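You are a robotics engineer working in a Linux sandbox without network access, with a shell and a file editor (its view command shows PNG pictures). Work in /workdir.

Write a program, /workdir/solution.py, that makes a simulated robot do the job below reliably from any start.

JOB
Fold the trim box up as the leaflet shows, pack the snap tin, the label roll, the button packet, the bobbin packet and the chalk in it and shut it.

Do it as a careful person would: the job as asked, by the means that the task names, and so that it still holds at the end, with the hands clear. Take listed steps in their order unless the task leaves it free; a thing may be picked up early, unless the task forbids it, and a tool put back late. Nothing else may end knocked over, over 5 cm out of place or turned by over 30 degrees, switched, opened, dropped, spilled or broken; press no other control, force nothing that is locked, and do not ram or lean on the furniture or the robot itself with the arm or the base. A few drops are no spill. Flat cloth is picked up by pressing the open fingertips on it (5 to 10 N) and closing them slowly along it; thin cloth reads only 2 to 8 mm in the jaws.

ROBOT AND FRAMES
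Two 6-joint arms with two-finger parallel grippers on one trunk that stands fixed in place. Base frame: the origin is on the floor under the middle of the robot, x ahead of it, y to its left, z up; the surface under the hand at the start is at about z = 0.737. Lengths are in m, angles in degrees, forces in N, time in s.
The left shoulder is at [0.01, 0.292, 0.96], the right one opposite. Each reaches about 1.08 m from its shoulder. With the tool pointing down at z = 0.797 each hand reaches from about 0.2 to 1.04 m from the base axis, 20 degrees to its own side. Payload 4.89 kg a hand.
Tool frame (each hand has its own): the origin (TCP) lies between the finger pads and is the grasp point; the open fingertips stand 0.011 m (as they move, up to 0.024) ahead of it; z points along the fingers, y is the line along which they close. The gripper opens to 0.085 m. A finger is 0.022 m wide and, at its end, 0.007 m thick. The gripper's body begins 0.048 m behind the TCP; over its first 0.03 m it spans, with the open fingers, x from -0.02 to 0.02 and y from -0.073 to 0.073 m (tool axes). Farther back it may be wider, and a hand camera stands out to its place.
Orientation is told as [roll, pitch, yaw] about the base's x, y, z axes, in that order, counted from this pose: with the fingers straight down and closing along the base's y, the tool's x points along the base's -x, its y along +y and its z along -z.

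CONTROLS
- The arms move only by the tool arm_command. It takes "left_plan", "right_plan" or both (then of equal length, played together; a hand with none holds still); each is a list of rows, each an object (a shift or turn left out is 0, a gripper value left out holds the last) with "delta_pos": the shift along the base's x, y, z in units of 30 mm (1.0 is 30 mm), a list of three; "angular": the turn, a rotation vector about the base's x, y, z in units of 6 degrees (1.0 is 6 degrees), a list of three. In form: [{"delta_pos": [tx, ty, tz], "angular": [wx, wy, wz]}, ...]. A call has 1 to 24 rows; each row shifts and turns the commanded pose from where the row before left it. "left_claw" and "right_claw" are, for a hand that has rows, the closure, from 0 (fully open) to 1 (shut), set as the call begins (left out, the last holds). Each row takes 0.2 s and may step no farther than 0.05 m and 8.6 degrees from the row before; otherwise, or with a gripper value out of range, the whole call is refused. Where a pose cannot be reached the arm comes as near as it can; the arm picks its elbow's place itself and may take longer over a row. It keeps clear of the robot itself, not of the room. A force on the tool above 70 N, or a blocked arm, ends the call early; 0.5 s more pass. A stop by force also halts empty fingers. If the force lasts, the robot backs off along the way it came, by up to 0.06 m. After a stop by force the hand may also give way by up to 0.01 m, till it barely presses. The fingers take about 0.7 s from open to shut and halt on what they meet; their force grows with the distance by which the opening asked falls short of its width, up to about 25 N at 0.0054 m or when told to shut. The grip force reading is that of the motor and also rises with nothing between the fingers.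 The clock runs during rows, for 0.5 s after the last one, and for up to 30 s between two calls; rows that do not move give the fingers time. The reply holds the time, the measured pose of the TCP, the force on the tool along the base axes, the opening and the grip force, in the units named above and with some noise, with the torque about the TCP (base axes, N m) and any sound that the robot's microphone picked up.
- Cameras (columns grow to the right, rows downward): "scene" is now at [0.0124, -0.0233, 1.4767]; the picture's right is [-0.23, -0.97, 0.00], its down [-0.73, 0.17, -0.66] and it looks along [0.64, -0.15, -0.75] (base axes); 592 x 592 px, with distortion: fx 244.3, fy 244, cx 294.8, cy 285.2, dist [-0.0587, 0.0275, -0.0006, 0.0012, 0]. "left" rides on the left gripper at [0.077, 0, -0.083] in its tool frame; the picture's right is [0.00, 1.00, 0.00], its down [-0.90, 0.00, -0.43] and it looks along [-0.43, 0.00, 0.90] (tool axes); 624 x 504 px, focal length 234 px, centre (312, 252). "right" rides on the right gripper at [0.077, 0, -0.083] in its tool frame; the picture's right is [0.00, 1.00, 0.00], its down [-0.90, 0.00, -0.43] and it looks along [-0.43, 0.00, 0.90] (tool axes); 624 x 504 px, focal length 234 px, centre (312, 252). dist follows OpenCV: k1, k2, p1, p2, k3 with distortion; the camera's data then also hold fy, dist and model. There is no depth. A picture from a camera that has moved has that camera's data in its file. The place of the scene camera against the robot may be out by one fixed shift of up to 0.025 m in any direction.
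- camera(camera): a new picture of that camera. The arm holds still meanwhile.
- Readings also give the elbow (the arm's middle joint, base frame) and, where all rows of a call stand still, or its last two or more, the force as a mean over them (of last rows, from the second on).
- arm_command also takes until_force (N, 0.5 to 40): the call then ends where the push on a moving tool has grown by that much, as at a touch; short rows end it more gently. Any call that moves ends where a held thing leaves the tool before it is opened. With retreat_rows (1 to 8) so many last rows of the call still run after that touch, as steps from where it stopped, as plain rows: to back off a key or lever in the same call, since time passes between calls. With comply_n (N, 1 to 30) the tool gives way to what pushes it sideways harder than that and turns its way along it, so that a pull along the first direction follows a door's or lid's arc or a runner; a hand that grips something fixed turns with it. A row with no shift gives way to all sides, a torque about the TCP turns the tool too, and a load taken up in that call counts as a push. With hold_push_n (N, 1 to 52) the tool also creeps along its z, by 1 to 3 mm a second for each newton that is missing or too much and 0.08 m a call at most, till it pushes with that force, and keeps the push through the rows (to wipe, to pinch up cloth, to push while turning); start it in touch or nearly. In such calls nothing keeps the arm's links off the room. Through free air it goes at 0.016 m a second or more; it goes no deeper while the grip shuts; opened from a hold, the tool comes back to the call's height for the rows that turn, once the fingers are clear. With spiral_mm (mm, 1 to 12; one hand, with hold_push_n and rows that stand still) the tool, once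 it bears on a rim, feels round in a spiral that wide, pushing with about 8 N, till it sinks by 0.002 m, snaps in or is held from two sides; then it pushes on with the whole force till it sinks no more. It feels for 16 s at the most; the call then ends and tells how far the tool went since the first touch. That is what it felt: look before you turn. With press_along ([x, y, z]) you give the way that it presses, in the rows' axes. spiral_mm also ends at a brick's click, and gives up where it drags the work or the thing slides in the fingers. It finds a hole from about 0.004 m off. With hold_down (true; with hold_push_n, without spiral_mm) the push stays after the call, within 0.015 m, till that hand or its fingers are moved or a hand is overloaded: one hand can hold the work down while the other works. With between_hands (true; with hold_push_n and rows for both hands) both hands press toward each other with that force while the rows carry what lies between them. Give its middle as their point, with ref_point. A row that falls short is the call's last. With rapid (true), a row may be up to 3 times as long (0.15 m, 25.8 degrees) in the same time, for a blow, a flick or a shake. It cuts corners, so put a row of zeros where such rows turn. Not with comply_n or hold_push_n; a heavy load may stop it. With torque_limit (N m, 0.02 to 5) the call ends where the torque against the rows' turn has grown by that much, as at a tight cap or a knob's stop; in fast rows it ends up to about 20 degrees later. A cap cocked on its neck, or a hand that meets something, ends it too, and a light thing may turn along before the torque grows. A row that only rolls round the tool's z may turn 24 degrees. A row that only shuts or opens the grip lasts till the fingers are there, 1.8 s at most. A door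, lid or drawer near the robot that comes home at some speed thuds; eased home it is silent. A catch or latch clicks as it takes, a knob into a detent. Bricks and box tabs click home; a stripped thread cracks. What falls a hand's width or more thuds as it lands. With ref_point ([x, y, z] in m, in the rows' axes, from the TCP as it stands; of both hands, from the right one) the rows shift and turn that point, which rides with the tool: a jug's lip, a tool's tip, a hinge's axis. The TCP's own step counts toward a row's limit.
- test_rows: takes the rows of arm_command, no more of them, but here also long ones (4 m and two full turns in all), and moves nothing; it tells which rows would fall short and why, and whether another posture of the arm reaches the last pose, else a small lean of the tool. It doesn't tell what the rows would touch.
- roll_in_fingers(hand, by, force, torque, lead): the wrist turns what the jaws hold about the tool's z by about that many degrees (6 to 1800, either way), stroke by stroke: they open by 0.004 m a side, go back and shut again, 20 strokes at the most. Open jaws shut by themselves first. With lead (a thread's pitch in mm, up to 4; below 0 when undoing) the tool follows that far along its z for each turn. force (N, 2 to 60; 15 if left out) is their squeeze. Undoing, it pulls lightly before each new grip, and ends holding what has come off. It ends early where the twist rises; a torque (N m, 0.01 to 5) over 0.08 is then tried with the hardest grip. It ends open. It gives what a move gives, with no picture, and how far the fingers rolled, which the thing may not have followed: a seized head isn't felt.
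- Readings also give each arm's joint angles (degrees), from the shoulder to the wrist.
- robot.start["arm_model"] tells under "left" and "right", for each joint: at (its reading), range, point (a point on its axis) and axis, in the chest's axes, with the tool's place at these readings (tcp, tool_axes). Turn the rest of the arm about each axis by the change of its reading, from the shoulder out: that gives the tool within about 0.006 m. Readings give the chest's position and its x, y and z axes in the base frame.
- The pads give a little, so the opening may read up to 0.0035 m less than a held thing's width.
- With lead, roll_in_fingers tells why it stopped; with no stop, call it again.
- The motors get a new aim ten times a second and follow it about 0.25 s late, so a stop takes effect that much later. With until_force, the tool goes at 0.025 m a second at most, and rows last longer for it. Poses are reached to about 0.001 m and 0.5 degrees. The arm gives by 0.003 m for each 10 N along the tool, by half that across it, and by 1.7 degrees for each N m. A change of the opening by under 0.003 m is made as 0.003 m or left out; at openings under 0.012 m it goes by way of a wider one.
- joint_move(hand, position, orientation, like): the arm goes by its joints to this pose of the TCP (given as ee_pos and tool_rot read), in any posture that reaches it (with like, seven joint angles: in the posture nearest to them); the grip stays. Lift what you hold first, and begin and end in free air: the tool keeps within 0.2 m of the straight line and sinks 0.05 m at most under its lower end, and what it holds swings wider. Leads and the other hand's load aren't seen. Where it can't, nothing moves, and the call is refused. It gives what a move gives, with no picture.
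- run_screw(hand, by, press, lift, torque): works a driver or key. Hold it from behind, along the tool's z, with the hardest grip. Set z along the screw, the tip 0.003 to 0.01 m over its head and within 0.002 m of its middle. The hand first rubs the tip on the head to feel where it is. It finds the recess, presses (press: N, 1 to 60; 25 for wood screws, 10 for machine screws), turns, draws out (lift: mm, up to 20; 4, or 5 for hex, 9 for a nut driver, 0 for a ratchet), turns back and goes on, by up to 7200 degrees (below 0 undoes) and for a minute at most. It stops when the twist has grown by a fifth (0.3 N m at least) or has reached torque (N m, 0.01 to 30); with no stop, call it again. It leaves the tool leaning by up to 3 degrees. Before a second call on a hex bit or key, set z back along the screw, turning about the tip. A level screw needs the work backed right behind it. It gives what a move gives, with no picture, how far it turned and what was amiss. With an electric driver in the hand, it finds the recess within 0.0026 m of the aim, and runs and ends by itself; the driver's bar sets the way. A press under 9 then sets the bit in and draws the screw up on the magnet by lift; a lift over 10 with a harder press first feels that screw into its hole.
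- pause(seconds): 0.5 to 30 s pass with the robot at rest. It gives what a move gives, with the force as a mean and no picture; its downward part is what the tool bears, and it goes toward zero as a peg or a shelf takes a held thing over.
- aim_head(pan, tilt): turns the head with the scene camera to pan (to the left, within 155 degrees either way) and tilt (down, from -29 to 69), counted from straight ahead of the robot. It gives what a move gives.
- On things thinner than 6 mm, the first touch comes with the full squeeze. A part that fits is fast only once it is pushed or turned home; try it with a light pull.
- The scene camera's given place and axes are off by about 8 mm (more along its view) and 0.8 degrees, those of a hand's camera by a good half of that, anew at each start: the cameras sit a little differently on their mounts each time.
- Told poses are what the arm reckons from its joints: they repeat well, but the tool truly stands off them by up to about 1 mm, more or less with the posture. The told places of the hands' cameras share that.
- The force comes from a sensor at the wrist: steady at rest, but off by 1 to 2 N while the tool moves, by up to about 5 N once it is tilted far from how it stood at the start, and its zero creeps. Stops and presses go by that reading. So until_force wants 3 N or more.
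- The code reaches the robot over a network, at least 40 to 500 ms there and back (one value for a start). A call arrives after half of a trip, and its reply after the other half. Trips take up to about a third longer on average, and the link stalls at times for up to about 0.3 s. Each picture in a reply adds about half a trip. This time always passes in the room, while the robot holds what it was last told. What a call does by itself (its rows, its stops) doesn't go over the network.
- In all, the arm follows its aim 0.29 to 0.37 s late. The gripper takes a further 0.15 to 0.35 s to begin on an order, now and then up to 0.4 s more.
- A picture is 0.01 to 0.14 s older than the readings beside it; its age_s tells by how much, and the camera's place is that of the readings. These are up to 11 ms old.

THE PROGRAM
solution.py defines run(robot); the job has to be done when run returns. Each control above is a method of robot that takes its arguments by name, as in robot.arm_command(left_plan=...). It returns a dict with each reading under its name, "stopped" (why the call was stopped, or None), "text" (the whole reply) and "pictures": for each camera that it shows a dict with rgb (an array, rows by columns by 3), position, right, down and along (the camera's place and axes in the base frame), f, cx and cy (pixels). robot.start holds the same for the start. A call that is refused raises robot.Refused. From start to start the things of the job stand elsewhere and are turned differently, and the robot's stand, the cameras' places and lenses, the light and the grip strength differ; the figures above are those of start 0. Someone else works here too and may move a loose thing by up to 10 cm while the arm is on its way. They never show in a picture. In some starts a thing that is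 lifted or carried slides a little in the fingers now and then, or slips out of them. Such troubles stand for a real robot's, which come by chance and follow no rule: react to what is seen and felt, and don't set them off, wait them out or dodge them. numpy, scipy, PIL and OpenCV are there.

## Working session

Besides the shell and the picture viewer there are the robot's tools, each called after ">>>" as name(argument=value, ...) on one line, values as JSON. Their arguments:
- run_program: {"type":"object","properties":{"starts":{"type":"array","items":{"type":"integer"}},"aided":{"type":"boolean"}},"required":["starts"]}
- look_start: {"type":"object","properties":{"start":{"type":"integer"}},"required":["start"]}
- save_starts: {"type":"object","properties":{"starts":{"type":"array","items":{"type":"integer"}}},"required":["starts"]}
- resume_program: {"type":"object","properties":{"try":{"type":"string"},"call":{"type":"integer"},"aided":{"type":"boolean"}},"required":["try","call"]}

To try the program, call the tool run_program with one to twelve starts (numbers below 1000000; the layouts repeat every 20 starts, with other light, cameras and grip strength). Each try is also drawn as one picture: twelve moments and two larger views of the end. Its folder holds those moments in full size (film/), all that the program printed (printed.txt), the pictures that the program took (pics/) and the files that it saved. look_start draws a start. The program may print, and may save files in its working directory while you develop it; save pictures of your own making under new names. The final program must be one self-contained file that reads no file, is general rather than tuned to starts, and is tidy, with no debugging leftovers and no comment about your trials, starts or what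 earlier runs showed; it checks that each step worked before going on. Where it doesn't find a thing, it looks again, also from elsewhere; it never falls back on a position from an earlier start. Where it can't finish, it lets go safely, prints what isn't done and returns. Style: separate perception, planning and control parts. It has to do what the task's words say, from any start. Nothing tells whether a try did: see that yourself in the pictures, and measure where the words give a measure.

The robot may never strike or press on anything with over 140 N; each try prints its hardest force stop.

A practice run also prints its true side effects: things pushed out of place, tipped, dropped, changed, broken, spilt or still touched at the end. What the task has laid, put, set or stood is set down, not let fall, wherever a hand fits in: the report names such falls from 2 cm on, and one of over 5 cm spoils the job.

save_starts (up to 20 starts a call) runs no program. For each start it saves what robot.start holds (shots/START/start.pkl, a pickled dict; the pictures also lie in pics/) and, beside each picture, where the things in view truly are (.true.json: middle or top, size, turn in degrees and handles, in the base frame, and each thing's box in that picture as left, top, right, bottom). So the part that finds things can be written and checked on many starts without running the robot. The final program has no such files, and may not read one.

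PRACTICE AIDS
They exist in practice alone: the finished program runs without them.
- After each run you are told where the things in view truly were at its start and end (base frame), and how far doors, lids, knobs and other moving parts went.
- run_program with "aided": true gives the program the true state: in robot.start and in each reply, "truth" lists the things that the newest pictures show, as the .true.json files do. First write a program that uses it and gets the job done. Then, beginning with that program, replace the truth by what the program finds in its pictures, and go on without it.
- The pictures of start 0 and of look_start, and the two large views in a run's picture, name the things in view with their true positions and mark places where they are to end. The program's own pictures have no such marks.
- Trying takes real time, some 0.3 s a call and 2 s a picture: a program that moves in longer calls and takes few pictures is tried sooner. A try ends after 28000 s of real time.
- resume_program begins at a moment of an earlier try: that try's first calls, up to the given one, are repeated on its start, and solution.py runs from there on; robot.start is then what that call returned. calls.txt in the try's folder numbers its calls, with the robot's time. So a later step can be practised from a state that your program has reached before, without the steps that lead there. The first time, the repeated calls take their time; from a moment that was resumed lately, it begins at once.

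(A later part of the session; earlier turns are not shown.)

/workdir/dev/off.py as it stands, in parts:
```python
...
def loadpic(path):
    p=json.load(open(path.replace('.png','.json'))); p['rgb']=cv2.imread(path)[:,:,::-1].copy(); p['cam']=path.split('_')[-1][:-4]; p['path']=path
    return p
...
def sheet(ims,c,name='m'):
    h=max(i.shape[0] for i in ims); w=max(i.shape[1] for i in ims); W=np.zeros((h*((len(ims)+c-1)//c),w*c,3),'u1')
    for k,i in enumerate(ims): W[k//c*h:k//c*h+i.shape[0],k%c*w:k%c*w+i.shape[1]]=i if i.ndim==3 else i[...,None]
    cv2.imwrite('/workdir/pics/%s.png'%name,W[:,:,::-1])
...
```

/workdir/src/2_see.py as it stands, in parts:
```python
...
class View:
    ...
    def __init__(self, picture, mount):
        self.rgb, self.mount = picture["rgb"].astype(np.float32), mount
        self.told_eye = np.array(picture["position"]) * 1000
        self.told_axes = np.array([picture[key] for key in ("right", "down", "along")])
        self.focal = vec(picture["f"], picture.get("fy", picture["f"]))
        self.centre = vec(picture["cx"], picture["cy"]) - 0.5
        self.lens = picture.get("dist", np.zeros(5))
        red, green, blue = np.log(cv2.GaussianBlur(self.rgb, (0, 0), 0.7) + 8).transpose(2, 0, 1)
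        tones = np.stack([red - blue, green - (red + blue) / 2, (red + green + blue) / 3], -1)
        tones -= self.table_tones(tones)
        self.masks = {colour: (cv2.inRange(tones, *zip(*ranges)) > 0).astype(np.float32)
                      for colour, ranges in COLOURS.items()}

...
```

>>> run_program(starts=[5000,5001,5002,5003,5004,5005,5006,5007,5008,5009])

```text
start 5000: the program ran to its end; ended at 850 s after 455 calls; force stops 0; side effects: none; picture: runs/075_start5000/film.png
truly, at the start (base frame, m): trim box middle [0.723, -0.139, 0.732], turned -12.0 degrees; snap tin middle [0.541, -0.258, 0.74], turned 96.0 degrees; trim box inside top [0.723, -0.137, 0.733], turned -12.0 degrees; label roll middle [0.608, 0.227, 0.74], turned 0.0 degrees; button packet middle [0.541, -0.415, 0.74], turned 133.0 degrees; bobbin packet middle [0.622, -0.541, 0.741], turned 12.0 degrees; chalk middle [0.88, 0.251, 0.739], turned 30.0 degrees; trim box left lid wing middle [0.666, 0.098, 0.732], turned to 0.0 degrees (shut 90.0, open 0.0); trim box left front ear middle [0.586, -0.225, 0.732], turned to -0.0 degrees (shut 90.0, open 0.0); trim box left back ear middle [0.633, -0.007, 0.732], turned to 0.0 degrees (shut 90.0, open 0.0); trim box inner wall middle [0.688, -0.3, 0.732], turned to 0.0 degrees (shut 90.0, open 0.0); trim box wall top middle [0.694, -0.274, 0.732], turned to -0.0 degrees (shut 90.0, open 0.0); trim box front wall middle [0.7, -0.247, 0.732], turned to -0.0 degrees (shut 90.0, open 0.0); trim box lid middle [0.768, 0.073, 0.732], turned to 0.0 degrees (shut 90.0, open 0.0); trim box left side middle [0.61, -0.115, 0.732], turned to 0.0 degrees (shut 90.0, open 0.0); trim box back wall middle [0.746, -0.03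, 0.732], turned to -0.0 degrees (shut 90.0, open 0.0)
truly, at the end (base frame, m): trim box lid middle [0.658, -0.093, 0.779], turned to 92.3 degrees (shut 90.0, open 0.0); trim box left lid wing middle [0.572, -0.094, 0.76], turned to 93.3 degrees (shut 90.0, open 0.0); trim box left side middle [0.566, -0.097, 0.756], turned to 89.3 degrees (shut 90.0, open 0.0); trim box back wall middle [0.66, -0.012, 0.756], turned to 88.3 degrees (shut 90.0, open 0.0); trim box wall top middle [0.656, -0.183, 0.78], turned to 90.6 degrees (shut 90.0, open 0.0); trim box lid flap middle [0.657, -0.175, 0.759], turned to 87.6 degrees (shut 90.0, open 0.0); trim box inner wall middle [0.656, -0.179, 0.756], turned to 88.5 degrees (shut 90.0, open 0.0); trim box front wall middle [0.656, -0.186, 0.756], turned to 89.4 degrees (shut 90.0, open 0.0); trim box right side middle [0.75, -0.101, 0.756], turned to 89.2 degrees (shut 90.0, open 0.0); leaflet middle [1.036, -0.028, 0.863], turned -92.0 degrees
truly, parts that move: trim box left lid wing turns from 90 (shut) to 0 (open) degrees: 0 at the start, 0 to 156.4 on the way, 93.3 at the end; trim box left front ear turns from 90 (shut) to 0 (open) degrees: -0 at the start, -64.5 to 149.1 on the way, 89.6 at the end; trim box left back ear turns from 90 (shut) to 0 (open) degrees: 0 at the start, -64.4 to 155.9 on the way, 89.5 at the end; trim box inner wall turns from 90 (shut) to 0 (open) degrees: 0 at the start, -1 to 108.9 on the way, 88.5 at the end; trim box wall top turns from 90 (shut) to 0 (open) degrees: -0 at the start, -0.1 to 98.8 on the way, 90.6 at the end; trim box front wall turns from 90 (shut) to 0 (open) degrees: -0 at the start, -0 to 90.6 on the way, 89.4 at the end; trim box lid turns from 90 (shut) to 0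 (open) degrees: 0 at the start, -0.1 to 92.3 on the way, 92.3 at the end; trim box left side turns from 90 (shut) to 0 (open) degrees: 0 at the start, 0 to 156.4 on the way, 89.3 at the end
The box is folded, packed and shut.

start 5001: the program ran to its end; ended at 830 s after 461 calls; force stops 0; side effects: none; picture: runs/075_start5001/film.png
truly, at the start (base frame, m): trim box middle [0.811, -0.01, 0.744], turned 6.0 degrees; snap tin middle [0.791, -0.304, 0.752], turned -26.0 degrees; trim box inside top [0.811, -0.009, 0.745], turned 6.0 degrees; label roll middle [0.883, 0.436, 0.752], turned -41.0 degrees; button packet middle [0.896, -0.273, 0.752], turned 79.0 degrees; bobbin packet middle [0.99, -0.317, 0.753], turned -125.0 degrees; chalk middle [0.935, 0.339, 0.751], turned 171.0 degrees; trim box left front ear middle [0.707, -0.133, 0.744], turned to -0.0 degrees (shut 90.0, open 0.0); trim box inner wall middle [0.827, -0.175, 0.744], turned to 0.0 degrees (shut 90.0, open 0.0); trim box wall top middle [0.825, -0.148, 0.744], turned to -0.0 degrees (shut 90.0, open 0.0); trim box front wall middle [0.822, -0.121, 0.744], turned to -0.0 degrees (shut 90.0, open 0.0); trim box left side middle [0.696, -0.022, 0.744], turned to 0.0 degrees (shut 90.0, open 0.0)
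truly, at the end (base frame, m): trim box lid middle [0.747, 0.004, 0.791], turned to 92.8 degrees (shut 90.0, open 0.0); trim box left lid wing middle [0.661, 0.001, 0.772], turned to 93.4 degrees (shut 90.0, open 0.0); trim box left back ear middle [0.682, 0.081, 0.768], turned to 89.4 degrees (shut 90.0, open 0.0); trim box left side middle [0.655, -0.003, 0.768], turned to 89.3 degrees (shut 90.0, open 0.0); trim box back wall middle [0.747, 0.085, 0.768], turned to 87.8 degrees (shut 90.0, open 0.0); trim box wall top middle [0.747, -0.086, 0.792], turned to 90.8 degrees (shut 90.0, open 0.0); trim box lid flap middle [0.747, -0.078, 0.77], turned to 86.9 degrees (shut 90.0, open 0.0); trim box inner wall middle [0.747, -0.082, 0.768], turned to 88.4 degrees (shut 90.0, open 0.0); trim box front wall middle [0.747, -0.089, 0.768], turned to 89.4 degrees (shut 90.0, open 0.0); trim box right side middle [0.838, -0.002, 0.768], turned to 90.3 degrees (shut 90.0, open 0.0); leaflet middle [1.109, 0.09, 0.875], turned -95.0 degrees
truly, parts that move: trim box left front ear turns from 90 (shut) to 0 (open) degrees: -0 at the start, -45.9 to 148.8 on the way, 89.6 at the end; trim box inner wall turns from 90 (shut) to 0 (open) degrees: 0 at the start, -1 to 108.5 on the way, 88.4 at the end; trim box wall top turns from 90 (shut) to 0 (open) degrees: -0 at the start, -0.1 to 99.1 on the way, 90.8 at the end; trim box front wall turns from 90 (shut) to 0 (open) degrees: -0 at the start, -0 to 90.9 on the way, 89.4 at the end; trim box left side turns from 90 (shut) to 0 (open) degrees: 0 at the start, 0 to 151 on the way, 89.3 at the end; trim box left back ear turns from 90 (shut) to 0 (open) degrees: 0 at the start, -45.9 to 157.8 on the way, 89.4 at the end; trim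 box back wall turns from 90 (shut) to 0 (open) degrees: -0 at the start, -0.1 to 90.6 on the way, 87.8 at the end; trim box left lid wing turns from 90 (shut) to 0 (open) degrees: 0 at the start, 0 to 156.6 on the way, 93.4 at the end
Trying again: the button packet is not in the fingers.
The box is folded, packed and shut.

start 5002: the program ran to its end; ended at 857 s after 458 calls; force stops 0; side effects: none; picture: runs/075_start5002/film.png
truly, at the start (base frame, m): trim box middle [0.584, -0.109, 0.735], turned -20.0 degrees; snap tin middle [0.495, -0.381, 0.743], turned 94.0 degrees; trim box inside top [0.584, -0.107, 0.737], turned -20.0 degrees; label roll middle [0.668, 0.364, 0.744], turned -176.0 degrees; button packet middle [0.407, -0.339, 0.744], turned -57.0 degrees; bobbin packet middle [0.788, -0.352, 0.744], turned -9.0 degrees; chalk middle [0.895, 0.278, 0.742], turned 126.0 degrees; trim box left lid wing middle [0.559, 0.133, 0.735], turned to 0.0 degrees (shut 90.0, open 0.0); trim box left back ear middle [0.513, 0.034, 0.735], turned to 0.0 degrees (shut 90.0, open 0.0); trim box lid middle [0.657, 0.095, 0.735], turned to 0.0 degrees (shut 90.0, open 0.0); trim box right front ear middle [0.654, -0.254, 0.735], turned to -0.0 degrees (shut 90.0, open 0.0); trim box back wall middle [0.621, -0.005, 0.735], turned to -0.0 degrees (shut 90.0, open 0.0); trim box inner wall middle [0.527, -0.264, 0.735], turned to 0.0 degrees (shut 90.0, open 0.0); trim box wall top middle [0.537, -0.239, 0.735], turned to -0.0 degrees (shut 90.0, open 0.0); trim box lid flap middle [0.692, 0.189, 0.735], turned to 0.0 degrees (shut 90.0, open 0.0); trim box front wall middle [0.546, -0.213, 0.735], turned to -0.0 degrees (shut 90.0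, open 0.0)
truly, at the end (base frame, m): trim box lid middle [0.603, -0.092, 0.783], turned to 93.2 degrees (shut 90.0, open 0.0); trim box left lid wing middle [0.516, -0.092, 0.764], turned to 91.9 degrees (shut 90.0, open 0.0); trim box left side middle [0.511, -0.096, 0.76], turned to 89.4 degrees (shut 90.0, open 0.0); trim box back wall middle [0.606, -0.012, 0.76], turned to 87.4 degrees (shut 90.0, open 0.0); trim box wall top middle [0.6, -0.183, 0.783], turned to 91.5 degrees (shut 90.0, open 0.0); trim box lid flap middle [0.6, -0.175, 0.762], turned to 86.4 degrees (shut 90.0, open 0.0); trim box inner wall middle [0.6, -0.179, 0.76], turned to 87.7 degrees (shut 90.0, open 0.0); trim box front wall middle [0.599, -0.186, 0.76], turned to 89.4 degrees (shut 90.0, open 0.0); trim box right side middle [0.694, -0.103, 0.76], turned to 89.4 degrees (shut 90.0, open 0.0); leaflet middle [0.954, -0.061, 0.867], turned -93.0 degrees
truly, parts that move: trim box left lid wing turns from 90 (shut) to 0 (open) degrees: 0 at the start, 0 to 154.1 on the way, 91.9 at the end; trim box left back ear turns from 90 (shut) to 0 (open) degrees: 0 at the start, -47.5 to 155.9 on the way, 89.4 at the end; trim box lid turns from 90 (shut) to 0 (open) degrees: 0 at the start, 0 to 93.2 on the way, 93.2 at the end; trim box right front ear turns from 90 (shut) to 0 (open) degrees: -0 at the start, -38.5 to 148.4 on the way, 89.6 at the end; trim box back wall turns from 90 (shut) to 0 (open) degrees: -0 at the start, -0.1 to 90.6 on the way, 87.4 at the end; trim box inner wall turns from 90 (shut) to 0 (open) degrees: 0 at the start, -1.3 to 108.3 on the way, 87.7 at the end; trim box wall top turns from 90 (shut) to 0 (open) degrees: -0 at the start, -0.1 to 99 on the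 way, 91.5 at the end; trim box lid flap turns from 90 (shut) to 0 (open) degrees: 0 at the start, 0 to 116.5 on the way, 86.4 at the end
Trying again: stopped in row 5 (right hand): the held thing left the tool; the commanded pose is now the measured one.
Trying again: stopped in row 7 (right hand): the held thing left the tool; the commanded pose is now the measured one.
Trying again: the button packet is not in the fingers.
The box is folded, packed and shut.

start 5003: the program ran to its end; ended at 874 s after 451 calls; force stops 0; side effects: none; picture: runs/075_start5003/film.png
truly, at the start (base frame, m): trim box middle [0.746, 0.084, 0.74], turned 16.0 degrees; snap tin middle [0.662, -0.219, 0.748], turned -177.0 degrees; trim box inside top [0.745, 0.086, 0.741], turned 16.0 degrees; label roll middle [0.99, 0.493, 0.748], turned 82.0 degrees; button packet middle [0.737, -0.271, 0.748], turned -180.0 degrees; bobbin packet middle [0.884, -0.197, 0.749], turned -143.0 degrees; chalk middle [0.773, 0.522, 0.747], turned -161.0 degrees; trim box lid flap middle [0.656, 0.389, 0.74], turned to 0.0 degrees (shut 90.0, open 0.0); trim box lid middle [0.685, 0.292, 0.74], turned to 0.0 degrees (shut 90.0, open 0.0); trim box left lid wing middle [0.583, 0.265, 0.74], turned to 0.0 degrees (shut 90.0, open 0.0); trim box right lid wing middle [0.785, 0.324, 0.74], turned to 0.0 degrees (shut 90.0, open 0.0); trim box back wall middle [0.714, 0.19, 0.74], turned to -0.0 degrees (shut 90.0, open 0.0); trim box left back ear middle [0.604, 0.157, 0.74], turned to 0.0 degrees (shut 90.0, open 0.0); trim box inner wall middle [0.792, -0.074, 0.74], turned to 0.0 degrees (shut 90.0, open 0.0); trim box left front ear middle [0.666, -0.056, 0.74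], turned to -0.0 degrees (shut 90.0, open 0.0); trim box right back ear middle [0.825, 0.222, 0.74], turned to 0.0 degrees (shut 90.0, open 0.0)
truly, at the end (base frame, m): trim box lid middle [0.689, 0.055, 0.786], turned to 93.1 degrees (shut 90.0, open 0.0); trim box left lid wing middle [0.603, 0.052, 0.768], turned to 92.9 degrees (shut 90.0, open 0.0); trim box left side middle [0.597, 0.048, 0.764], turned to 89.3 degrees (shut 90.0, open 0.0); trim box back wall middle [0.688, 0.136, 0.764], turned to 87.7 degrees (shut 90.0, open 0.0); trim box wall top middle [0.689, -0.035, 0.788], turned to 91.3 degrees (shut 90.0, open 0.0); trim box lid flap middle [0.689, -0.027, 0.766], turned to 86.6 degrees (shut 90.0, open 0.0); trim box inner wall middle [0.689, -0.031, 0.764], turned to 87.9 degrees (shut 90.0, open 0.0); trim box front wall middle [0.689, -0.039, 0.764], turned to 89.4 degrees (shut 90.0, open 0.0); trim box right side middle [0.78, 0.049, 0.764], turned to 89.7 degrees (shut 90.0, open 0.0)
truly, parts that move: trim box lid flap turns from 90 (shut) to 0 (open) degrees: 0 at the start, 0 to 116.4 on the way, 86.6 at the end; trim box lid turns from 90 (shut) to 0 (open) degrees: 0 at the start, -0.4 to 93.1 on the way, 93.1 at the end; trim box left lid wing turns from 90 (shut) to 0 (open) degrees: 0 at the start, 0 to 155.8 on the way, 92.9 at the end; trim box right lid wing turns from 90 (shut) to 0 (open) degrees: 0 at the start, 0 to 158 on the way, 94.3 at the end; trim box back wall turns from 90 (shut) to 0 (open) degrees: -0 at the start, -0.1 to 90.6 on the way, 87.7 at the end; trim box left back ear turns from 90 (shut) to 0 (open) degrees: 0 at the start, -43.6 to 155.8 on the way, 89.4 at the end; trim box inner wall turns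 from 90 (shut) to 0 (open) degrees: 0 at the start, -1.3 to 108.5 on the way, 87.9 at the end; trim box left front ear turns from 90 (shut) to 0 (open) degrees: -0 at the start, -43.6 to 148 on the way, 89.6 at the end
The box is folded, packed and shut.

start 5004: the program ran to its end; ended at 838 s after 429 calls; force stops 0; side effects: none; picture: runs/075_start5004/film.png
truly, at the start (base frame, m): trim box middle [0.799, -0.03, 0.744], turned 21.0 degrees; snap tin middle [0.858, -0.3, 0.752], turned 144.0 degrees; trim box inside top [0.798, -0.028, 0.746], turned 21.0 degrees; label roll middle [0.913, 0.305, 0.753], turned 174.0 degrees; button packet middle [0.645, -0.339, 0.753], turned -87.0 degrees; bobbin packet middle [0.696, -0.429, 0.753], turned 174.0 degrees; chalk middle [0.918, 0.427, 0.751], turned 164.0 degrees; trim box left lid wing middle [0.622, 0.137, 0.744], turned to 0.0 degrees (shut 90.0, open 0.0); trim box lid flap middle [0.685, 0.266, 0.744], turned to 0.0 degrees (shut 90.0, open 0.0); trim box lid middle [0.721, 0.172, 0.744], turned to 0.0 degrees (shut 90.0, open 0.0); trim box left back ear middle [0.652, 0.032, 0.744], turned to 0.0 degrees (shut 90.0, open 0.0); trim box back wall middle [0.759, 0.074, 0.744], turned to -0.0 degrees (shut 90.0, open 0.0); trim box left front ear middle [0.732, -0.176, 0.744], turned to -0.0 degrees (shut 90.0, open 0.0); trim box right lid wing middle [0.819, 0.213, 0.744], turned to 0.0 degrees (shut 90.0, open 0.0); trim box left side middle [0.691, -0.071, 0.744], turned to 0.0 degrees (shut 90.0, open 0.0); trim box right back ear middle [0.867, 0.114, 0.744], turned to 0.0 degrees (shut 90.0, open 0.0)
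truly, at the end (base frame, m): trim box lid middle [0.707, 0.006, 0.791], turned to 93.2 degrees (shut 90.0, open 0.0); trim box left lid wing middle [0.621, 0.001, 0.773], turned to 92.5 degrees (shut 90.0, open 0.0); trim box left side middle [0.615, -0.003, 0.769], turned to 89.4 degrees (shut 90.0, open 0.0); trim box back wall middle [0.705, 0.086, 0.769], turned to 87.4 degrees (shut 90.0, open 0.0); trim box wall top middle [0.709, -0.085, 0.792], turned to 91.4 degrees (shut 90.0, open 0.0); trim box lid flap middle [0.709, -0.077, 0.771], turned to 86.4 degrees (shut 90.0, open 0.0); trim box inner wall middle [0.709, -0.081, 0.769], turned to 87.7 degrees (shut 90.0, open 0.0); trim box front wall middle [0.709, -0.088, 0.769], turned to 89.4 degrees (shut 90.0, open 0.0); trim box right side middle [0.799, 0.001, 0.769], turned to 89.3 degrees (shut 90.0, open 0.0); leaflet middle [1.068, -0.036, 0.876], turned -81.0 degrees
truly, parts that move: trim box left lid wing turns from 90 (shut) to 0 (open) degrees: 0 at the start, 0 to 155.2 on the way, 92.5 at the end; trim box lid flap turns from 90 (shut) to 0 (open) degrees: 0 at the start, 0 to 117.3 on the way, 86.4 at the end; trim box lid turns from 90 (shut) to 0 (open) degrees: 0 at the start, 0 to 93.2 on the way, 93.2 at the end; trim box left back ear turns from 90 (shut) to 0 (open) degrees: 0 at the start, -51.1 to 158.3 on the way, 89.4 at the end; trim box back wall turns from 90 (shut) to 0 (open) degrees: -0 at the start, -0.1 to 90.6 on the way, 87.4 at the end; trim box left front ear turns from 90 (shut) to 0 (open) degrees: -0 at the start, -51.2 to 150.4 on the way, 89.6 at the end; trim box right lid wing turns from 90 (shut) to 0 (open) degrees: 0 at the start, 0 to 155.8 on the way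, 92.8 at the end; trim box left side turns from 90 (shut) to 0 (open) degrees: 0 at the start, 0 to 152.4 on the way, 89.4 at the end
The box is folded, packed and shut.

start 5005: the program ran to its end; ended at 897 s after 467 calls; force stops 0; side effects: none; picture: runs/075_start5005/film.png
truly, at the start (base frame, m): trim box middle [0.683, 0.009, 0.739], turned 9.0 degrees; snap tin middle [0.654, -0.256, 0.747], turned 71.0 degrees; trim box inside top [0.683, 0.011, 0.741], turned 9.0 degrees; label roll middle [0.554, 0.38, 0.748], turned 65.0 degrees; button packet middle [0.548, -0.209, 0.748], turned 149.0 degrees; bobbin packet middle [0.834, -0.306, 0.748], turned 7.0 degrees; chalk middle [0.791, 0.458, 0.746], turned 22.0 degrees; trim box left lid wing middle [0.543, 0.208, 0.739], turned to 0.0 degrees (shut 90.0, open 0.0); trim box lid flap middle [0.631, 0.322, 0.739], turned to 0.0 degrees (shut 90.0, open 0.0); trim box lid middle [0.647, 0.222, 0.739], turned to 0.0 degrees (shut 90.0, open 0.0); trim box left back ear middle [0.551, 0.099, 0.739], turned to 0.0 degrees (shut 90.0, open 0.0); trim box back wall middle [0.665, 0.118, 0.739], turned to -0.0 degrees (shut 90.0, open 0.0); trim box right lid wing middle [0.751, 0.243, 0.739], turned to 0.0 degrees (shut 90.0, open 0.0); trim box inner wall middle [0.71, -0.154, 0.739], turned to 0.0 degrees (shut 90.0, open 0.0); trim box right back ear middle [0.779, 0.137, 0.739], turned to 0.0 degrees (shut 90.0, open 0.0); trim box wall top middle [0.706, -0.127, 0.739], turned to -0.0 degrees (shut 90.0, open 0.0)
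truly, at the end (base frame, m): trim box lid middle [0.652, 0.104, 0.786], turned to 92.9 degrees (shut 90.0, open 0.0); trim box left lid wing middle [0.566, 0.102, 0.768], turned to 93.1 degrees (shut 90.0, open 0.0); trim box left side middle [0.56, 0.098, 0.763], turned to 89.4 degrees (shut 90.0, open 0.0); trim box back wall middle [0.653, 0.185, 0.763], turned to 87.8 degrees (shut 90.0, open 0.0); trim box wall top middle [0.651, 0.014, 0.787], turned to 91.1 degrees (shut 90.0, open 0.0); trim box lid flap middle [0.651, 0.022, 0.766], turned to 86.9 degrees (shut 90.0, open 0.0); trim box inner wall middle [0.651, 0.018, 0.764], turned to 88.1 degrees (shut 90.0, open 0.0); trim box front wall middle [0.651, 0.011, 0.763], turned to 89.4 degrees (shut 90.0, open 0.0); trim box right side middle [0.744, 0.097, 0.763], turned to 89.3 degrees (shut 90.0, open 0.0); leaflet middle [0.989, -0.04, 0.87], turned -105.0 degrees
truly, parts that move: trim box left lid wing turns from 90 (shut) to 0 (open) degrees: 0 at the start, 0 to 156.1 on the way, 93.1 at the end; trim box lid flap turns from 90 (shut) to 0 (open) degrees: 0 at the start, 0 to 117.3 on the way, 86.9 at the end; trim box lid turns from 90 (shut) to 0 (open) degrees: 0 at the start, -0.4 to 92.9 on the way, 92.9 at the end; trim box left back ear turns from 90 (shut) to 0 (open) degrees: 0 at the start, -50.8 to 157.3 on the way, 89.4 at the end; trim box back wall turns from 90 (shut) to 0 (open) degrees: -0 at the start, -0.1 to 90.6 on the way, 87.8 at the end; trim box right lid wing turns from 90 (shut) to 0 (open) degrees: 0 at the start, 0 to 160.8 on the way, 96 at the end; trim box inner wall turns from 90 (shut) to 0 (open) degrees: 0 at the start, -1.4 to 108.9 on the way, 88.1 at the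 end; trim box right back ear turns from 90 (shut) to 0 (open) degrees: 0 at the start, -30.5 to 156.1 on the way, 89.4 at the end
The box is folded, packed and shut.

start 5006: the program ran to its end; ended at 840 s after 467 calls; force stops 0; side effects: none; picture: runs/075_start5006/film.png
truly, at the start (base frame, m): trim box middle [0.706, 0.001, 0.739], turned -20.0 degrees; snap tin middle [0.784, -0.383, 0.747], turned 98.0 degrees; trim box inside top [0.707, 0.003, 0.74], turned -20.0 degrees; label roll middle [0.569, 0.175, 0.747], turned -135.0 degrees; button packet middle [0.552, -0.216, 0.747], turned 33.0 degrees; bobbin packet middle [0.678, -0.284, 0.748], turned -47.0 degrees; chalk middle [0.755, 0.407, 0.746], turned 5.0 degrees; trim box left lid wing middle [0.682, 0.243, 0.739], turned to 0.0 degrees (shut 90.0, open 0.0); trim box lid flap middle [0.815, 0.299, 0.739], turned to 0.0 degrees (shut 90.0, open 0.0); trim box lid middle [0.78, 0.204, 0.739], turned to 0.0 degrees (shut 90.0, open 0.0); trim box inner wall middle [0.649, -0.154, 0.739], turned to 0.0 degrees (shut 90.0, open 0.0); trim box left back ear middle [0.635, 0.144, 0.739], turned to 0.0 degrees (shut 90.0, open 0.0); trim box wall top middle [0.659, -0.129, 0.739], turned to -0.0 degrees (shut 90.0, open 0.0); trim box back wall middle [0.744, 0.105, 0.739], turned to -0.0 degrees (shut 90.0, open 0.0); trim box right lid wing middle [0.88, 0.171, 0.739], turned to 0.0 degrees (shut 90.0, open 0.0); trim box front wall middle [0.668, -0.103, 0.739], turned to -0.0 degrees (shut 90.0, open 0.0)
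truly, at the end (base frame, m): trim box lid middle [0.669, 0.106, 0.787], turned to 92.9 degrees (shut 90.0, open 0.0); trim box left lid wing middle [0.583, 0.109, 0.768], turned to 93.1 degrees (shut 90.0, open 0.0); trim box left side middle [0.577, 0.106, 0.763], turned to 89.3 degrees (shut 90.0, open 0.0); trim box back wall middle [0.676, 0.186, 0.763], turned to 87.4 degrees (shut 90.0, open 0.0); trim box wall top middle [0.662, 0.015, 0.787], turned to 91.1 degrees (shut 90.0, open 0.0); trim box lid flap middle [0.663, 0.024, 0.767], turned to 86.7 degrees (shut 90.0, open 0.0); trim box inner wall middle [0.663, 0.019, 0.763], turned to 88.0 degrees (shut 90.0, open 0.0); trim box front wall middle [0.662, 0.012, 0.763], turned to 89.4 degrees (shut 90.0, open 0.0); trim box right side middle [0.76, 0.092, 0.763], turned to 89.3 degrees (shut 90.0, open 0.0); leaflet middle [1.008, 0.055, 0.87], turned -106.0 degrees
truly, parts that move: trim box left lid wing turns from 90 (shut) to 0 (open) degrees: 0 at the start, 0 to 156.2 on the way, 93.1 at the end; trim box lid flap turns from 90 (shut) to 0 (open) degrees: 0 at the start, 0 to 113.6 on the way, 86.7 at the end; trim box lid turns from 90 (shut) to 0 (open) degrees: 0 at the start, -0.4 to 92.9 on the way, 92.9 at the end; trim box inner wall turns from 90 (shut) to 0 (open) degrees: 0 at the start, -1 to 108.1 on the way, 88 at the end; trim box left back ear turns from 90 (shut) to 0 (open) degrees: 0 at the start, -54 to 155.3 on the way, 89.4 at the end; trim box wall top turns from 90 (shut) to 0 (open) degrees: -0 at the start, -0.1 to 99 on the way, 91.1 at the end; trim box back wall turns from 90 (shut) to 0 (open) degrees: -0 at the start, -0.1 to 90.6 on the way, 87.4 at the end; trim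 box right lid wing turns from 90 (shut) to 0 (open) degrees: 0 at the start, 0 to 158.1 on the way, 94.2 at the end
Trying again: stopped in row 7 (right hand): the held thing left the tool; the commanded pose is now the measured one.
The box is folded, packed and shut.

start 5007: the program ran to its end; ended at 986 s after 451 calls; force stops 0; side effects: none; picture: runs/075_start5007/film.png
truly, at the start (base frame, m): trim box middle [0.639, 0.172, 0.743], turned -155.0 degrees; snap tin middle [0.957, -0.143, 0.751], turned -52.0 degrees; trim box inside top [0.64, 0.171, 0.745], turned -155.0 degrees; label roll middle [0.519, 0.433, 0.752], turned -126.0 degrees; button packet middle [0.873, -0.2, 0.752], turned 67.0 degrees; bobbin packet middle [0.735, -0.334, 0.752], turned -171.0 degrees; chalk middle [0.658, 0.469, 0.75], turned 10.0 degrees; trim box inner wall middle [0.57, 0.323, 0.743], turned to 0.0 degrees (shut 90.0, open 0.0); trim box wall top middle [0.582, 0.298, 0.743], turned to -0.0 degrees (shut 90.0, open 0.0); trim box front wall middle [0.593, 0.273, 0.743], turned to -0.0 degrees (shut 90.0, open 0.0); trim box left front ear middle [0.697, 0.323, 0.743], turned to -0.0 degrees (shut 90.0, open 0.0); trim box right front ear middle [0.487, 0.227, 0.743], turned to -0.0 degrees (shut 90.0, open 0.0); trim box left side middle [0.744, 0.22, 0.743], turned to 0.0 degrees (shut 90.0, open 0.0); trim box right lid wing middle [0.634, -0.071, 0.743], turned to 0.0 degrees (shut 90.0, open 0.0); trim box right side middle [0.534, 0.124, 0.743], turned to 0.0 degrees (shut 90.0, open 0.0); trim box right back ear middle [0.58, 0.024, 0.743], turned to 0.0 degrees (shut 90.0, open 0.0)
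truly, at the end (base frame, m): trim box lid middle [0.657, 0.095, 0.79], turned to 92.9 degrees (shut 90.0, open 0.0); trim box right lid wing middle [0.571, 0.09, 0.772], turned to 92.2 degrees (shut 90.0, open 0.0); trim box right back ear middle [0.6, 0.013, 0.768], turned to 89.4 degrees (shut 90.0, open 0.0); trim box right side middle [0.565, 0.094, 0.768], turned to 89.3 degrees (shut 90.0, open 0.0); trim box back wall middle [0.665, 0.015, 0.768], turned to 87.9 degrees (shut 90.0, open 0.0); trim box wall top middle [0.649, 0.185, 0.791], turned to 90.8 degrees (shut 90.0, open 0.0); trim box lid flap middle [0.65, 0.177, 0.77], turned to 86.9 degrees (shut 90.0, open 0.0); trim box inner wall middle [0.65, 0.181, 0.768], turned to 88.3 degrees (shut 90.0, open 0.0); trim box front wall middle [0.649, 0.188, 0.768], turned to 89.4 degrees (shut 90.0, open 0.0); trim box left side middle [0.748, 0.11, 0.768], turned to 90.2 degrees (shut 90.0, open 0.0); leaflet middle [0.985, 0.24, 0.875], turned -71.0 degrees
truly, parts that move: trim box inner wall turns from 90 (shut) to 0 (open) degrees: 0 at the start, -1 to 108.6 on the way, 88.3 at the end; trim box wall top turns from 90 (shut) to 0 (open) degrees: -0 at the start, -0.1 to 98 on the way, 90.8 at the end; trim box front wall turns from 90 (shut) to 0 (open) degrees: -0 at the start, -0 to 89.9 on the way, 89.4 at the end; trim box left front ear turns from 90 (shut) to 0 (open) degrees: -0 at the start, -40.1 to 146.3 on the way, 89.6 at the end; trim box right front ear turns from 90 (shut) to 0 (open) degrees: -0 at the start, -56.1 to 149.2 on the way, 89.6 at the end; trim box left side turns from 90 (shut) to 0 (open) degrees: 0 at the start, 0 to 149.6 on the way, 90.2 at the end; trim box right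 lid wing turns from 90 (shut) to 0 (open) degrees: 0 at the start, 0 to 154.5 on the way, 92.2 at the end; trim box right side turns from 90 (shut) to 0 (open) degrees: 0 at the start, 0 to 153.8 on the way, 89.3 at the end
The box is folded, packed and shut.

start 5008: the program ran to its end; ended at 862 s after 426 calls; force stops 0; side effects: none; picture: runs/075_start5008/film.png
truly, at the start (base frame, m): trim box middle [0.692, -0.073, 0.751], turned 12.0 degrees; snap tin middle [0.877, -0.319, 0.759], turned 24.0 degrees; trim box inside top [0.692, -0.071, 0.752], turned 12.0 degrees; label roll middle [0.726, 0.37, 0.759], turned -150.0 degrees; button packet middle [0.761, -0.325, 0.759], turned 36.0 degrees; bobbin packet middle [0.668, -0.472, 0.76], turned 52.0 degrees; chalk middle [0.86, 0.203, 0.758], turned -155.0 degrees; trim box lid flap middle [0.628, 0.238, 0.751], turned to 0.0 degrees (shut 90.0, open 0.0); trim box inner wall middle [0.726, -0.235, 0.751], turned to 0.0 degrees (shut 90.0, open 0.0); trim box lid middle [0.648, 0.139, 0.751], turned to 0.0 degrees (shut 90.0, open 0.0); trim box wall top middle [0.72, -0.208, 0.751], turned to -0.0 degrees (shut 90.0, open 0.0); trim box right lid wing middle [0.751, 0.163, 0.751], turned to 0.0 degrees (shut 90.0, open 0.0); trim box left front ear middle [0.602, -0.207, 0.751], turned to -0.0 degrees (shut 90.0, open 0.0); trim box front wall middle [0.715, -0.181, 0.751], turned to -0.0 degrees (shut 90.0, open 0.0); trim box left lid wing middle [0.544, 0.12, 0.751], turned to 0.0 degrees (shut 90.0, open 0.0); trim box back wall middle [0.67, 0.036, 0.751], turned to -0.0 degrees (shut 90.0, open 0.0)
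truly, at the end (base frame, m): trim box lid middle [0.641, -0.041, 0.798], turned to 93.4 degrees (shut 90.0, open 0.0); trim box left lid wing middle [0.555, -0.045, 0.779], turned to 94.3 degrees (shut 90.0, open 0.0); trim box left side middle [0.549, -0.049, 0.775], turned to 89.4 degrees (shut 90.0, open 0.0); trim box back wall middle [0.64, 0.039, 0.775], turned to 87.4 degrees (shut 90.0, open 0.0); trim box wall top middle [0.641, -0.132, 0.799], turned to 90.9 degrees (shut 90.0, open 0.0); trim box lid flap middle [0.641, -0.124, 0.777], turned to 86.3 degrees (shut 90.0, open 0.0); trim box inner wall middle [0.641, -0.128, 0.775], turned to 88.3 degrees (shut 90.0, open 0.0); trim box front wall middle [0.641, -0.135, 0.775], turned to 89.4 degrees (shut 90.0, open 0.0); trim box right side middle [0.733, -0.048, 0.775], turned to 89.3 degrees (shut 90.0, open 0.0); leaflet middle [1.03, -0.058, 0.882], turned -85.0 degrees
truly, parts that move: trim box lid flap turns from 90 (shut) to 0 (open) degrees: 0 at the start, 0 to 116.2 on the way, 86.3 at the end; trim box inner wall turns from 90 (shut) to 0 (open) degrees: 0 at the start, -0.9 to 108.8 on the way, 88.3 at the end; trim box lid turns from 90 (shut) to 0 (open) degrees: 0 at the start, -0.4 to 93.4 on the way, 93.4 at the end; trim box wall top turns from 90 (shut) to 0 (open) degrees: -0 at the start, -0.1 to 99.1 on the way, 90.9 at the end; trim box right lid wing turns from 90 (shut) to 0 (open) degrees: 0 at the start, 0 to 158.9 on the way, 94.8 at the end; trim box left front ear turns from 90 (shut) to 0 (open) degrees: -0 at the start, -43.1 to 149.3 on the way, 89.6 at the end; trim box front wall turns from 90 (shut) to 0 (open) degrees: -0 at the start, -0 to 90.8 on the way, 89.4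 at the end; trim box left lid wing turns from 90 (shut) to 0 (open) degrees: 0 at the start, 0 to 158 on the way, 94.3 at the end
The box is folded, packed and shut.

start 5009: the program ran to its end; ended at 842 s after 448 calls; force stops 0; side effects: none; picture: runs/075_start5009/film.png
truly, at the start (base frame, m): trim box middle [0.76, -0.044, 0.746], turned -23.0 degrees; snap tin middle [0.695, -0.342, 0.754], turned 14.0 degrees; trim box inside top [0.76, -0.042, 0.747], turned -23.0 degrees; label roll middle [0.649, 0.434, 0.754], turned 56.0 degrees; button packet middle [0.785, -0.443, 0.754], turned 78.0 degrees; bobbin packet middle [0.897, -0.372, 0.755], turned -93.0 degrees; chalk middle [0.661, 0.306, 0.753], turned 22.0 degrees; trim box left lid wing middle [0.748, 0.2, 0.746], turned to 0.0 degrees (shut 90.0, open 0.0); trim box left back ear middle [0.696, 0.103, 0.746], turned to 0.0 degrees (shut 90.0, open 0.0); trim box lid flap middle [0.883, 0.249, 0.746], turned to 0.0 degrees (shut 90.0, open 0.0); trim box lid middle [0.844, 0.156, 0.746], turned to 0.0 degrees (shut 90.0, open 0.0); trim box back wall middle [0.803, 0.058, 0.746], turned to -0.0 degrees (shut 90.0, open 0.0); trim box left side middle [0.653, 0.001, 0.746], turned to 0.0 degrees (shut 90.0, open 0.0); trim box right lid wing middle [0.942, 0.117, 0.746], turned to 0.0 degrees (shut 90.0, open 0.0); trim box inner wall middle [0.695, -0.196, 0.746], turned to 0.0 degrees (shut 90.0, open 0.0); trim box wall top middle [0.706, -0.171, 0.746], turned to -0.0 degrees (shut 90.0, open 0.0)
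truly, at the end (base frame, m): trim box lid middle [0.747, 0.005, 0.792], turned to 93.3 degrees (shut 90.0, open 0.0); trim box left lid wing middle [0.661, 0.003, 0.774], turned to 94.7 degrees (shut 90.0, open 0.0); trim box left side middle [0.655, -0.001, 0.77], turned to 89.3 degrees (shut 90.0, open 0.0); trim box back wall middle [0.747, 0.086, 0.77], turned to 87.6 degrees (shut 90.0, open 0.0); trim box wall top middle [0.746, -0.085, 0.794], turned to 91.1 degrees (shut 90.0, open 0.0); trim box lid flap middle [0.746, -0.077, 0.772], turned to 86.4 degrees (shut 90.0, open 0.0); trim box inner wall middle [0.746, -0.081, 0.77], turned to 88.1 degrees (shut 90.0, open 0.0); trim box front wall middle [0.746, -0.089, 0.77], turned to 89.4 degrees (shut 90.0, open 0.0); trim box right side middle [0.838, -0.003, 0.77], turned to 89.7 degrees (shut 90.0, open 0.0); leaflet middle [1.088, -0.122, 0.877], turned -86.0 degrees
truly, parts that move: trim box left lid wing turns from 90 (shut) to 0 (open) degrees: 0 at the start, 0 to 158.7 on the way, 94.7 at the end; trim box left back ear turns from 90 (shut) to 0 (open) degrees: 0 at the start, -46.7 to 155.8 on the way, 89.4 at the end; trim box lid flap turns from 90 (shut) to 0 (open) degrees: 0 at the start, 0 to 115.9 on the way, 86.4 at the end; trim box lid turns from 90 (shut) to 0 (open) degrees: 0 at the start, 0 to 93.3 on the way, 93.3 at the end; trim box back wall turns from 90 (shut) to 0 (open) degrees: -0 at the start, -0.1 to 90.6 on the way, 87.6 at the end; trim box left side turns from 90 (shut) to 0 (open) degrees: 0 at the start, 0 to 151.2 on the way, 89.3 at the end; trim box right lid wing turns from 90 (shut) to 0 (open) degrees: 0 at the start, 0 to 159.3 on the way, 95.1 at the end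; trim box inner wall turns from 90 (shut) to 0 (open) degrees: 0 at the start, -1 to 108.7 on the way, 88.1 at the end
The box is folded, packed and shut.
```

```bash
cd /workdir && cat dev/ends.py && python3 dev/ends.py 75 && ls runs/075_start5002 runs/075_start5002/pics | head -120
```

```text
exec(open('/workdir/dev/off.py').read())
ims=[]
for d in sorted(glob.glob('/workdir/runs/%03d_*'%int(sys.argv[1]))):
    fs=sorted(glob.glob(d+'/pics/*.png'),key=lambda f:int(os.path.basename(f).split('_')[0]))
    k=max(i for i,f in enumerate(fs) if 'scene' in f)
    a=cv2.resize(loadpic(fs[k+3])['rgb'][50:330,150:480],(198,168),interpolation=cv2.INTER_AREA); b=cv2.resize(loadpic(fs[-3])['rgb'][150:374,183:447],(198,168),interpolation=cv2.INTER_AREA)
    cv2.putText(a,d.split('start')[-1],(2,12),0,.45,(255,255,0),1); ims+=[a,b]
sheet(ims,8)
runs/075_start5002:
calls.txt
film
film.png
pics
printed.txt
solution.py

runs/075_start5002/pics:
000_left.json
000_left.png
000_right.json
000_right.png
000_scene.json
000_scene.png
005_scene.json
005_scene.png
009_right.json
009_right.png
010_left.json
010_left.png
014_right.json
014_right.png
015_left.json
015_left.png
019_right.json
019_right.png
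020_left.json
020_left.png
025_right.json
025_right.png
026_left.json
026_left.png
038_scene.json
038_scene.png
042_right.json
042_right.png
043_left.json
043_left.png
053_right.json
053_right.png
054_left.json
054_left.png
059_right.json
059_right.png
086_right.json
086_right.png
087_left.json
087_left.png
092_right.json
092_right.png
118_right.json
118_right.png
119_left.json
119_left.png
123_right.json
123_right.png
127_right.json
127_right.png
140_right.json
140_right.png
141_left.json
141_left.png
144_right.json
144_right.png
150_right.json
150_right.png
201_right.json
201_right.png
211_right.json
211_right.png
212_left.json
212_left.png
217_left.json
217_left.png
230_right.json
230_right.png
231_left.json
231_left.png
234_left.json
234_left.png
240_left.json
240_left.png
267_right.json
267_right.png
268_left.json
268_left.png
273_left.json
273_left.png
299_right.json
299_right.png
300_left.json
300_left.png
305_left.json
305_left.png
328_right.json
328_right.png
329_left.json
329_left.png
333_left.json
333_left.png
347_right.json
347_right.png
348_left.json
348_left.png
360_right.json
360_right.png
361_left.json
361_left.png
366_right.json
366_right.png
373_right.json
373_right.png
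377_right.json
377_right.png
384_right.json
384_right.png
387_right.json
387_right.png
397_right.json
```

View /workdir/pics/m.png

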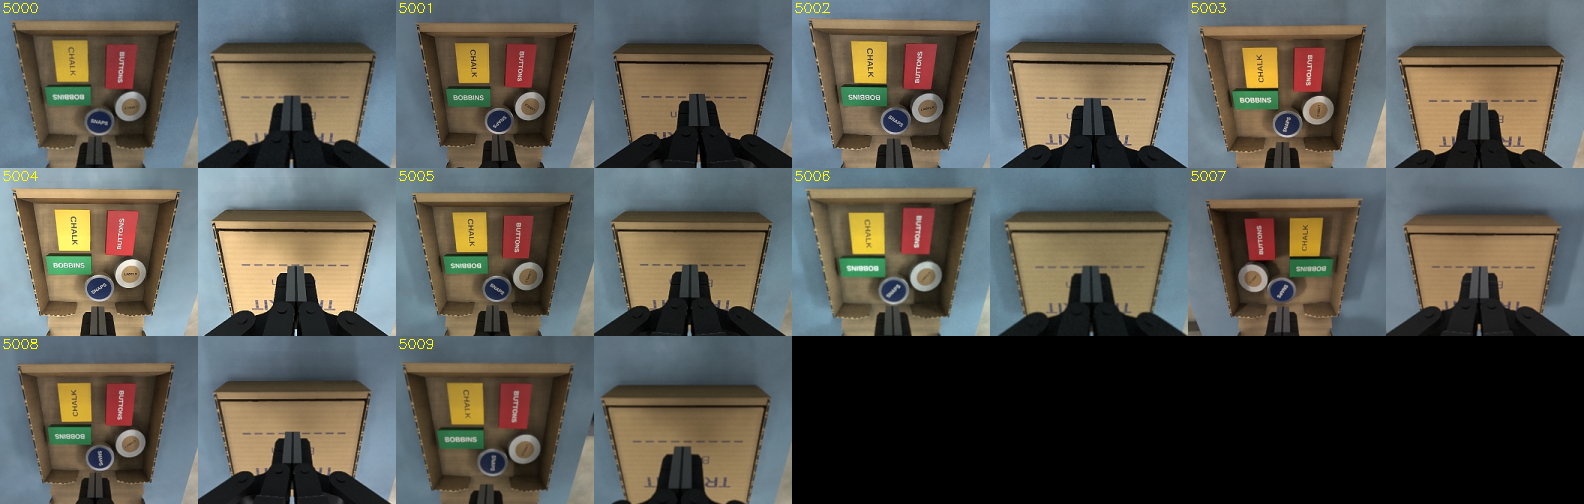

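```bash
cd /workdir && cat > /tmp/sl.py <<'E'
exec(open('/workdir/dev/off.py').read())
import json
ims=[]
for d,lo,hi in (('075_start5002',360,420),('075_start5006',0,0)):
    fs=sorted(glob.glob('/workdir/runs/'+d+'/pics/*.png'),key=lambda f:int(os.path.basename(f).split('_')[0]))
    print(d,[os.path.basename(f)[:-4] for f in fs])
    for f in fs:
        n=int(os.path.basename(f).split('_')[0])
        if lo<n<hi and 'right' in f:
            p=loadpic(f); a=cv2.resize(p['rgb'],(312,252),interpolation=cv2.INTER_AREA)
            cv2.putText(a,'%s %d z%.3f'%(d[-4:],n,p['position'][2]),(2,12),0,.45,(255,255,0),1); ims.append(a)
sheet(ims,5)
E
python3 /tmp/sl.py; cat runs/075_start5002/printed.txt; head -5 runs/075_start5002/calls.txt
```

```text
075_start5002 ['000_scene', '000_left', '000_right', '005_scene', '009_right', '010_left', '014_right', '015_left', '019_right', '020_left', '025_right', '026_left', '038_scene', '042_right', '043_left', '053_right', '054_left', '059_right', '086_right', '087_left', '092_right', '118_right', '119_left', '123_right', '127_right', '140_right', '141_left', '144_right', '150_right', '201_right', '211_right', '212_left', '217_left', '230_right', '231_left', '234_left', '240_left', '267_right', '268_left', '273_left', '299_right', '300_left', '305_left', '328_right', '329_left', '333_left', '347_right', '348_left', '360_right', '361_left', '366_right', '373_right', '377_right', '384_right', '387_right', '397_right', '402_left', '413_left', '418_right', '425_right', '428_right', '438_right', '441_right', '450_right', '456_left', '467_left', '470_scene', '473_right', '474_left', '477_right', '489_right', '505_right', '506_left', '509_right']
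075_start5006 ['000_scene', '000_left', '000_right', '005_scene', '008_right', '010_left', '014_right', '015_left', '018_right', '020_left', '025_right', '026_left', '038_scene', '042_left', '053_left', '057_left', '068_left', '072_right', '073_left', '085_right', '086_left', '091_right', '117_right', '118_left', '122_right', '147_right', '148_left', '153_right', '156_right', '169_right', '170_left', '173_right', '178_right', '228_right', '238_right', '239_left', '244_left', '256_right', '257_left', '261_left', '267_left', '293_right', '294_left', '299_left', '325_right', '326_left', '331_left', '353_right', '354_left', '359_left', '373_right', '374_left', '386_right', '387_left', '392_right', '399_right', '402_right', '413_right', '418_left', '429_left', '434_right', '444_right', '447_right', '456_right', '462_left', '472_left', '475_scene', '478_right', '479_left', '482_right', '494_right', '498_right', '514_right', '515_left', '518_right']
Trying again: stopped in row 5 (right hand): the held thing left the tool; the commanded pose is now the measured one.
Trying again: stopped in row 7 (right hand): the held thing left the tool; the commanded pose is now the measured one.
Trying again: the button packet is not in the fingers.
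The box is folded, packed and shut.
1 3.0 s arm_command
2 4.3 s pause
3 5.5 s aim_head
4 5.8 s camera
5 10.0 s arm_command
```

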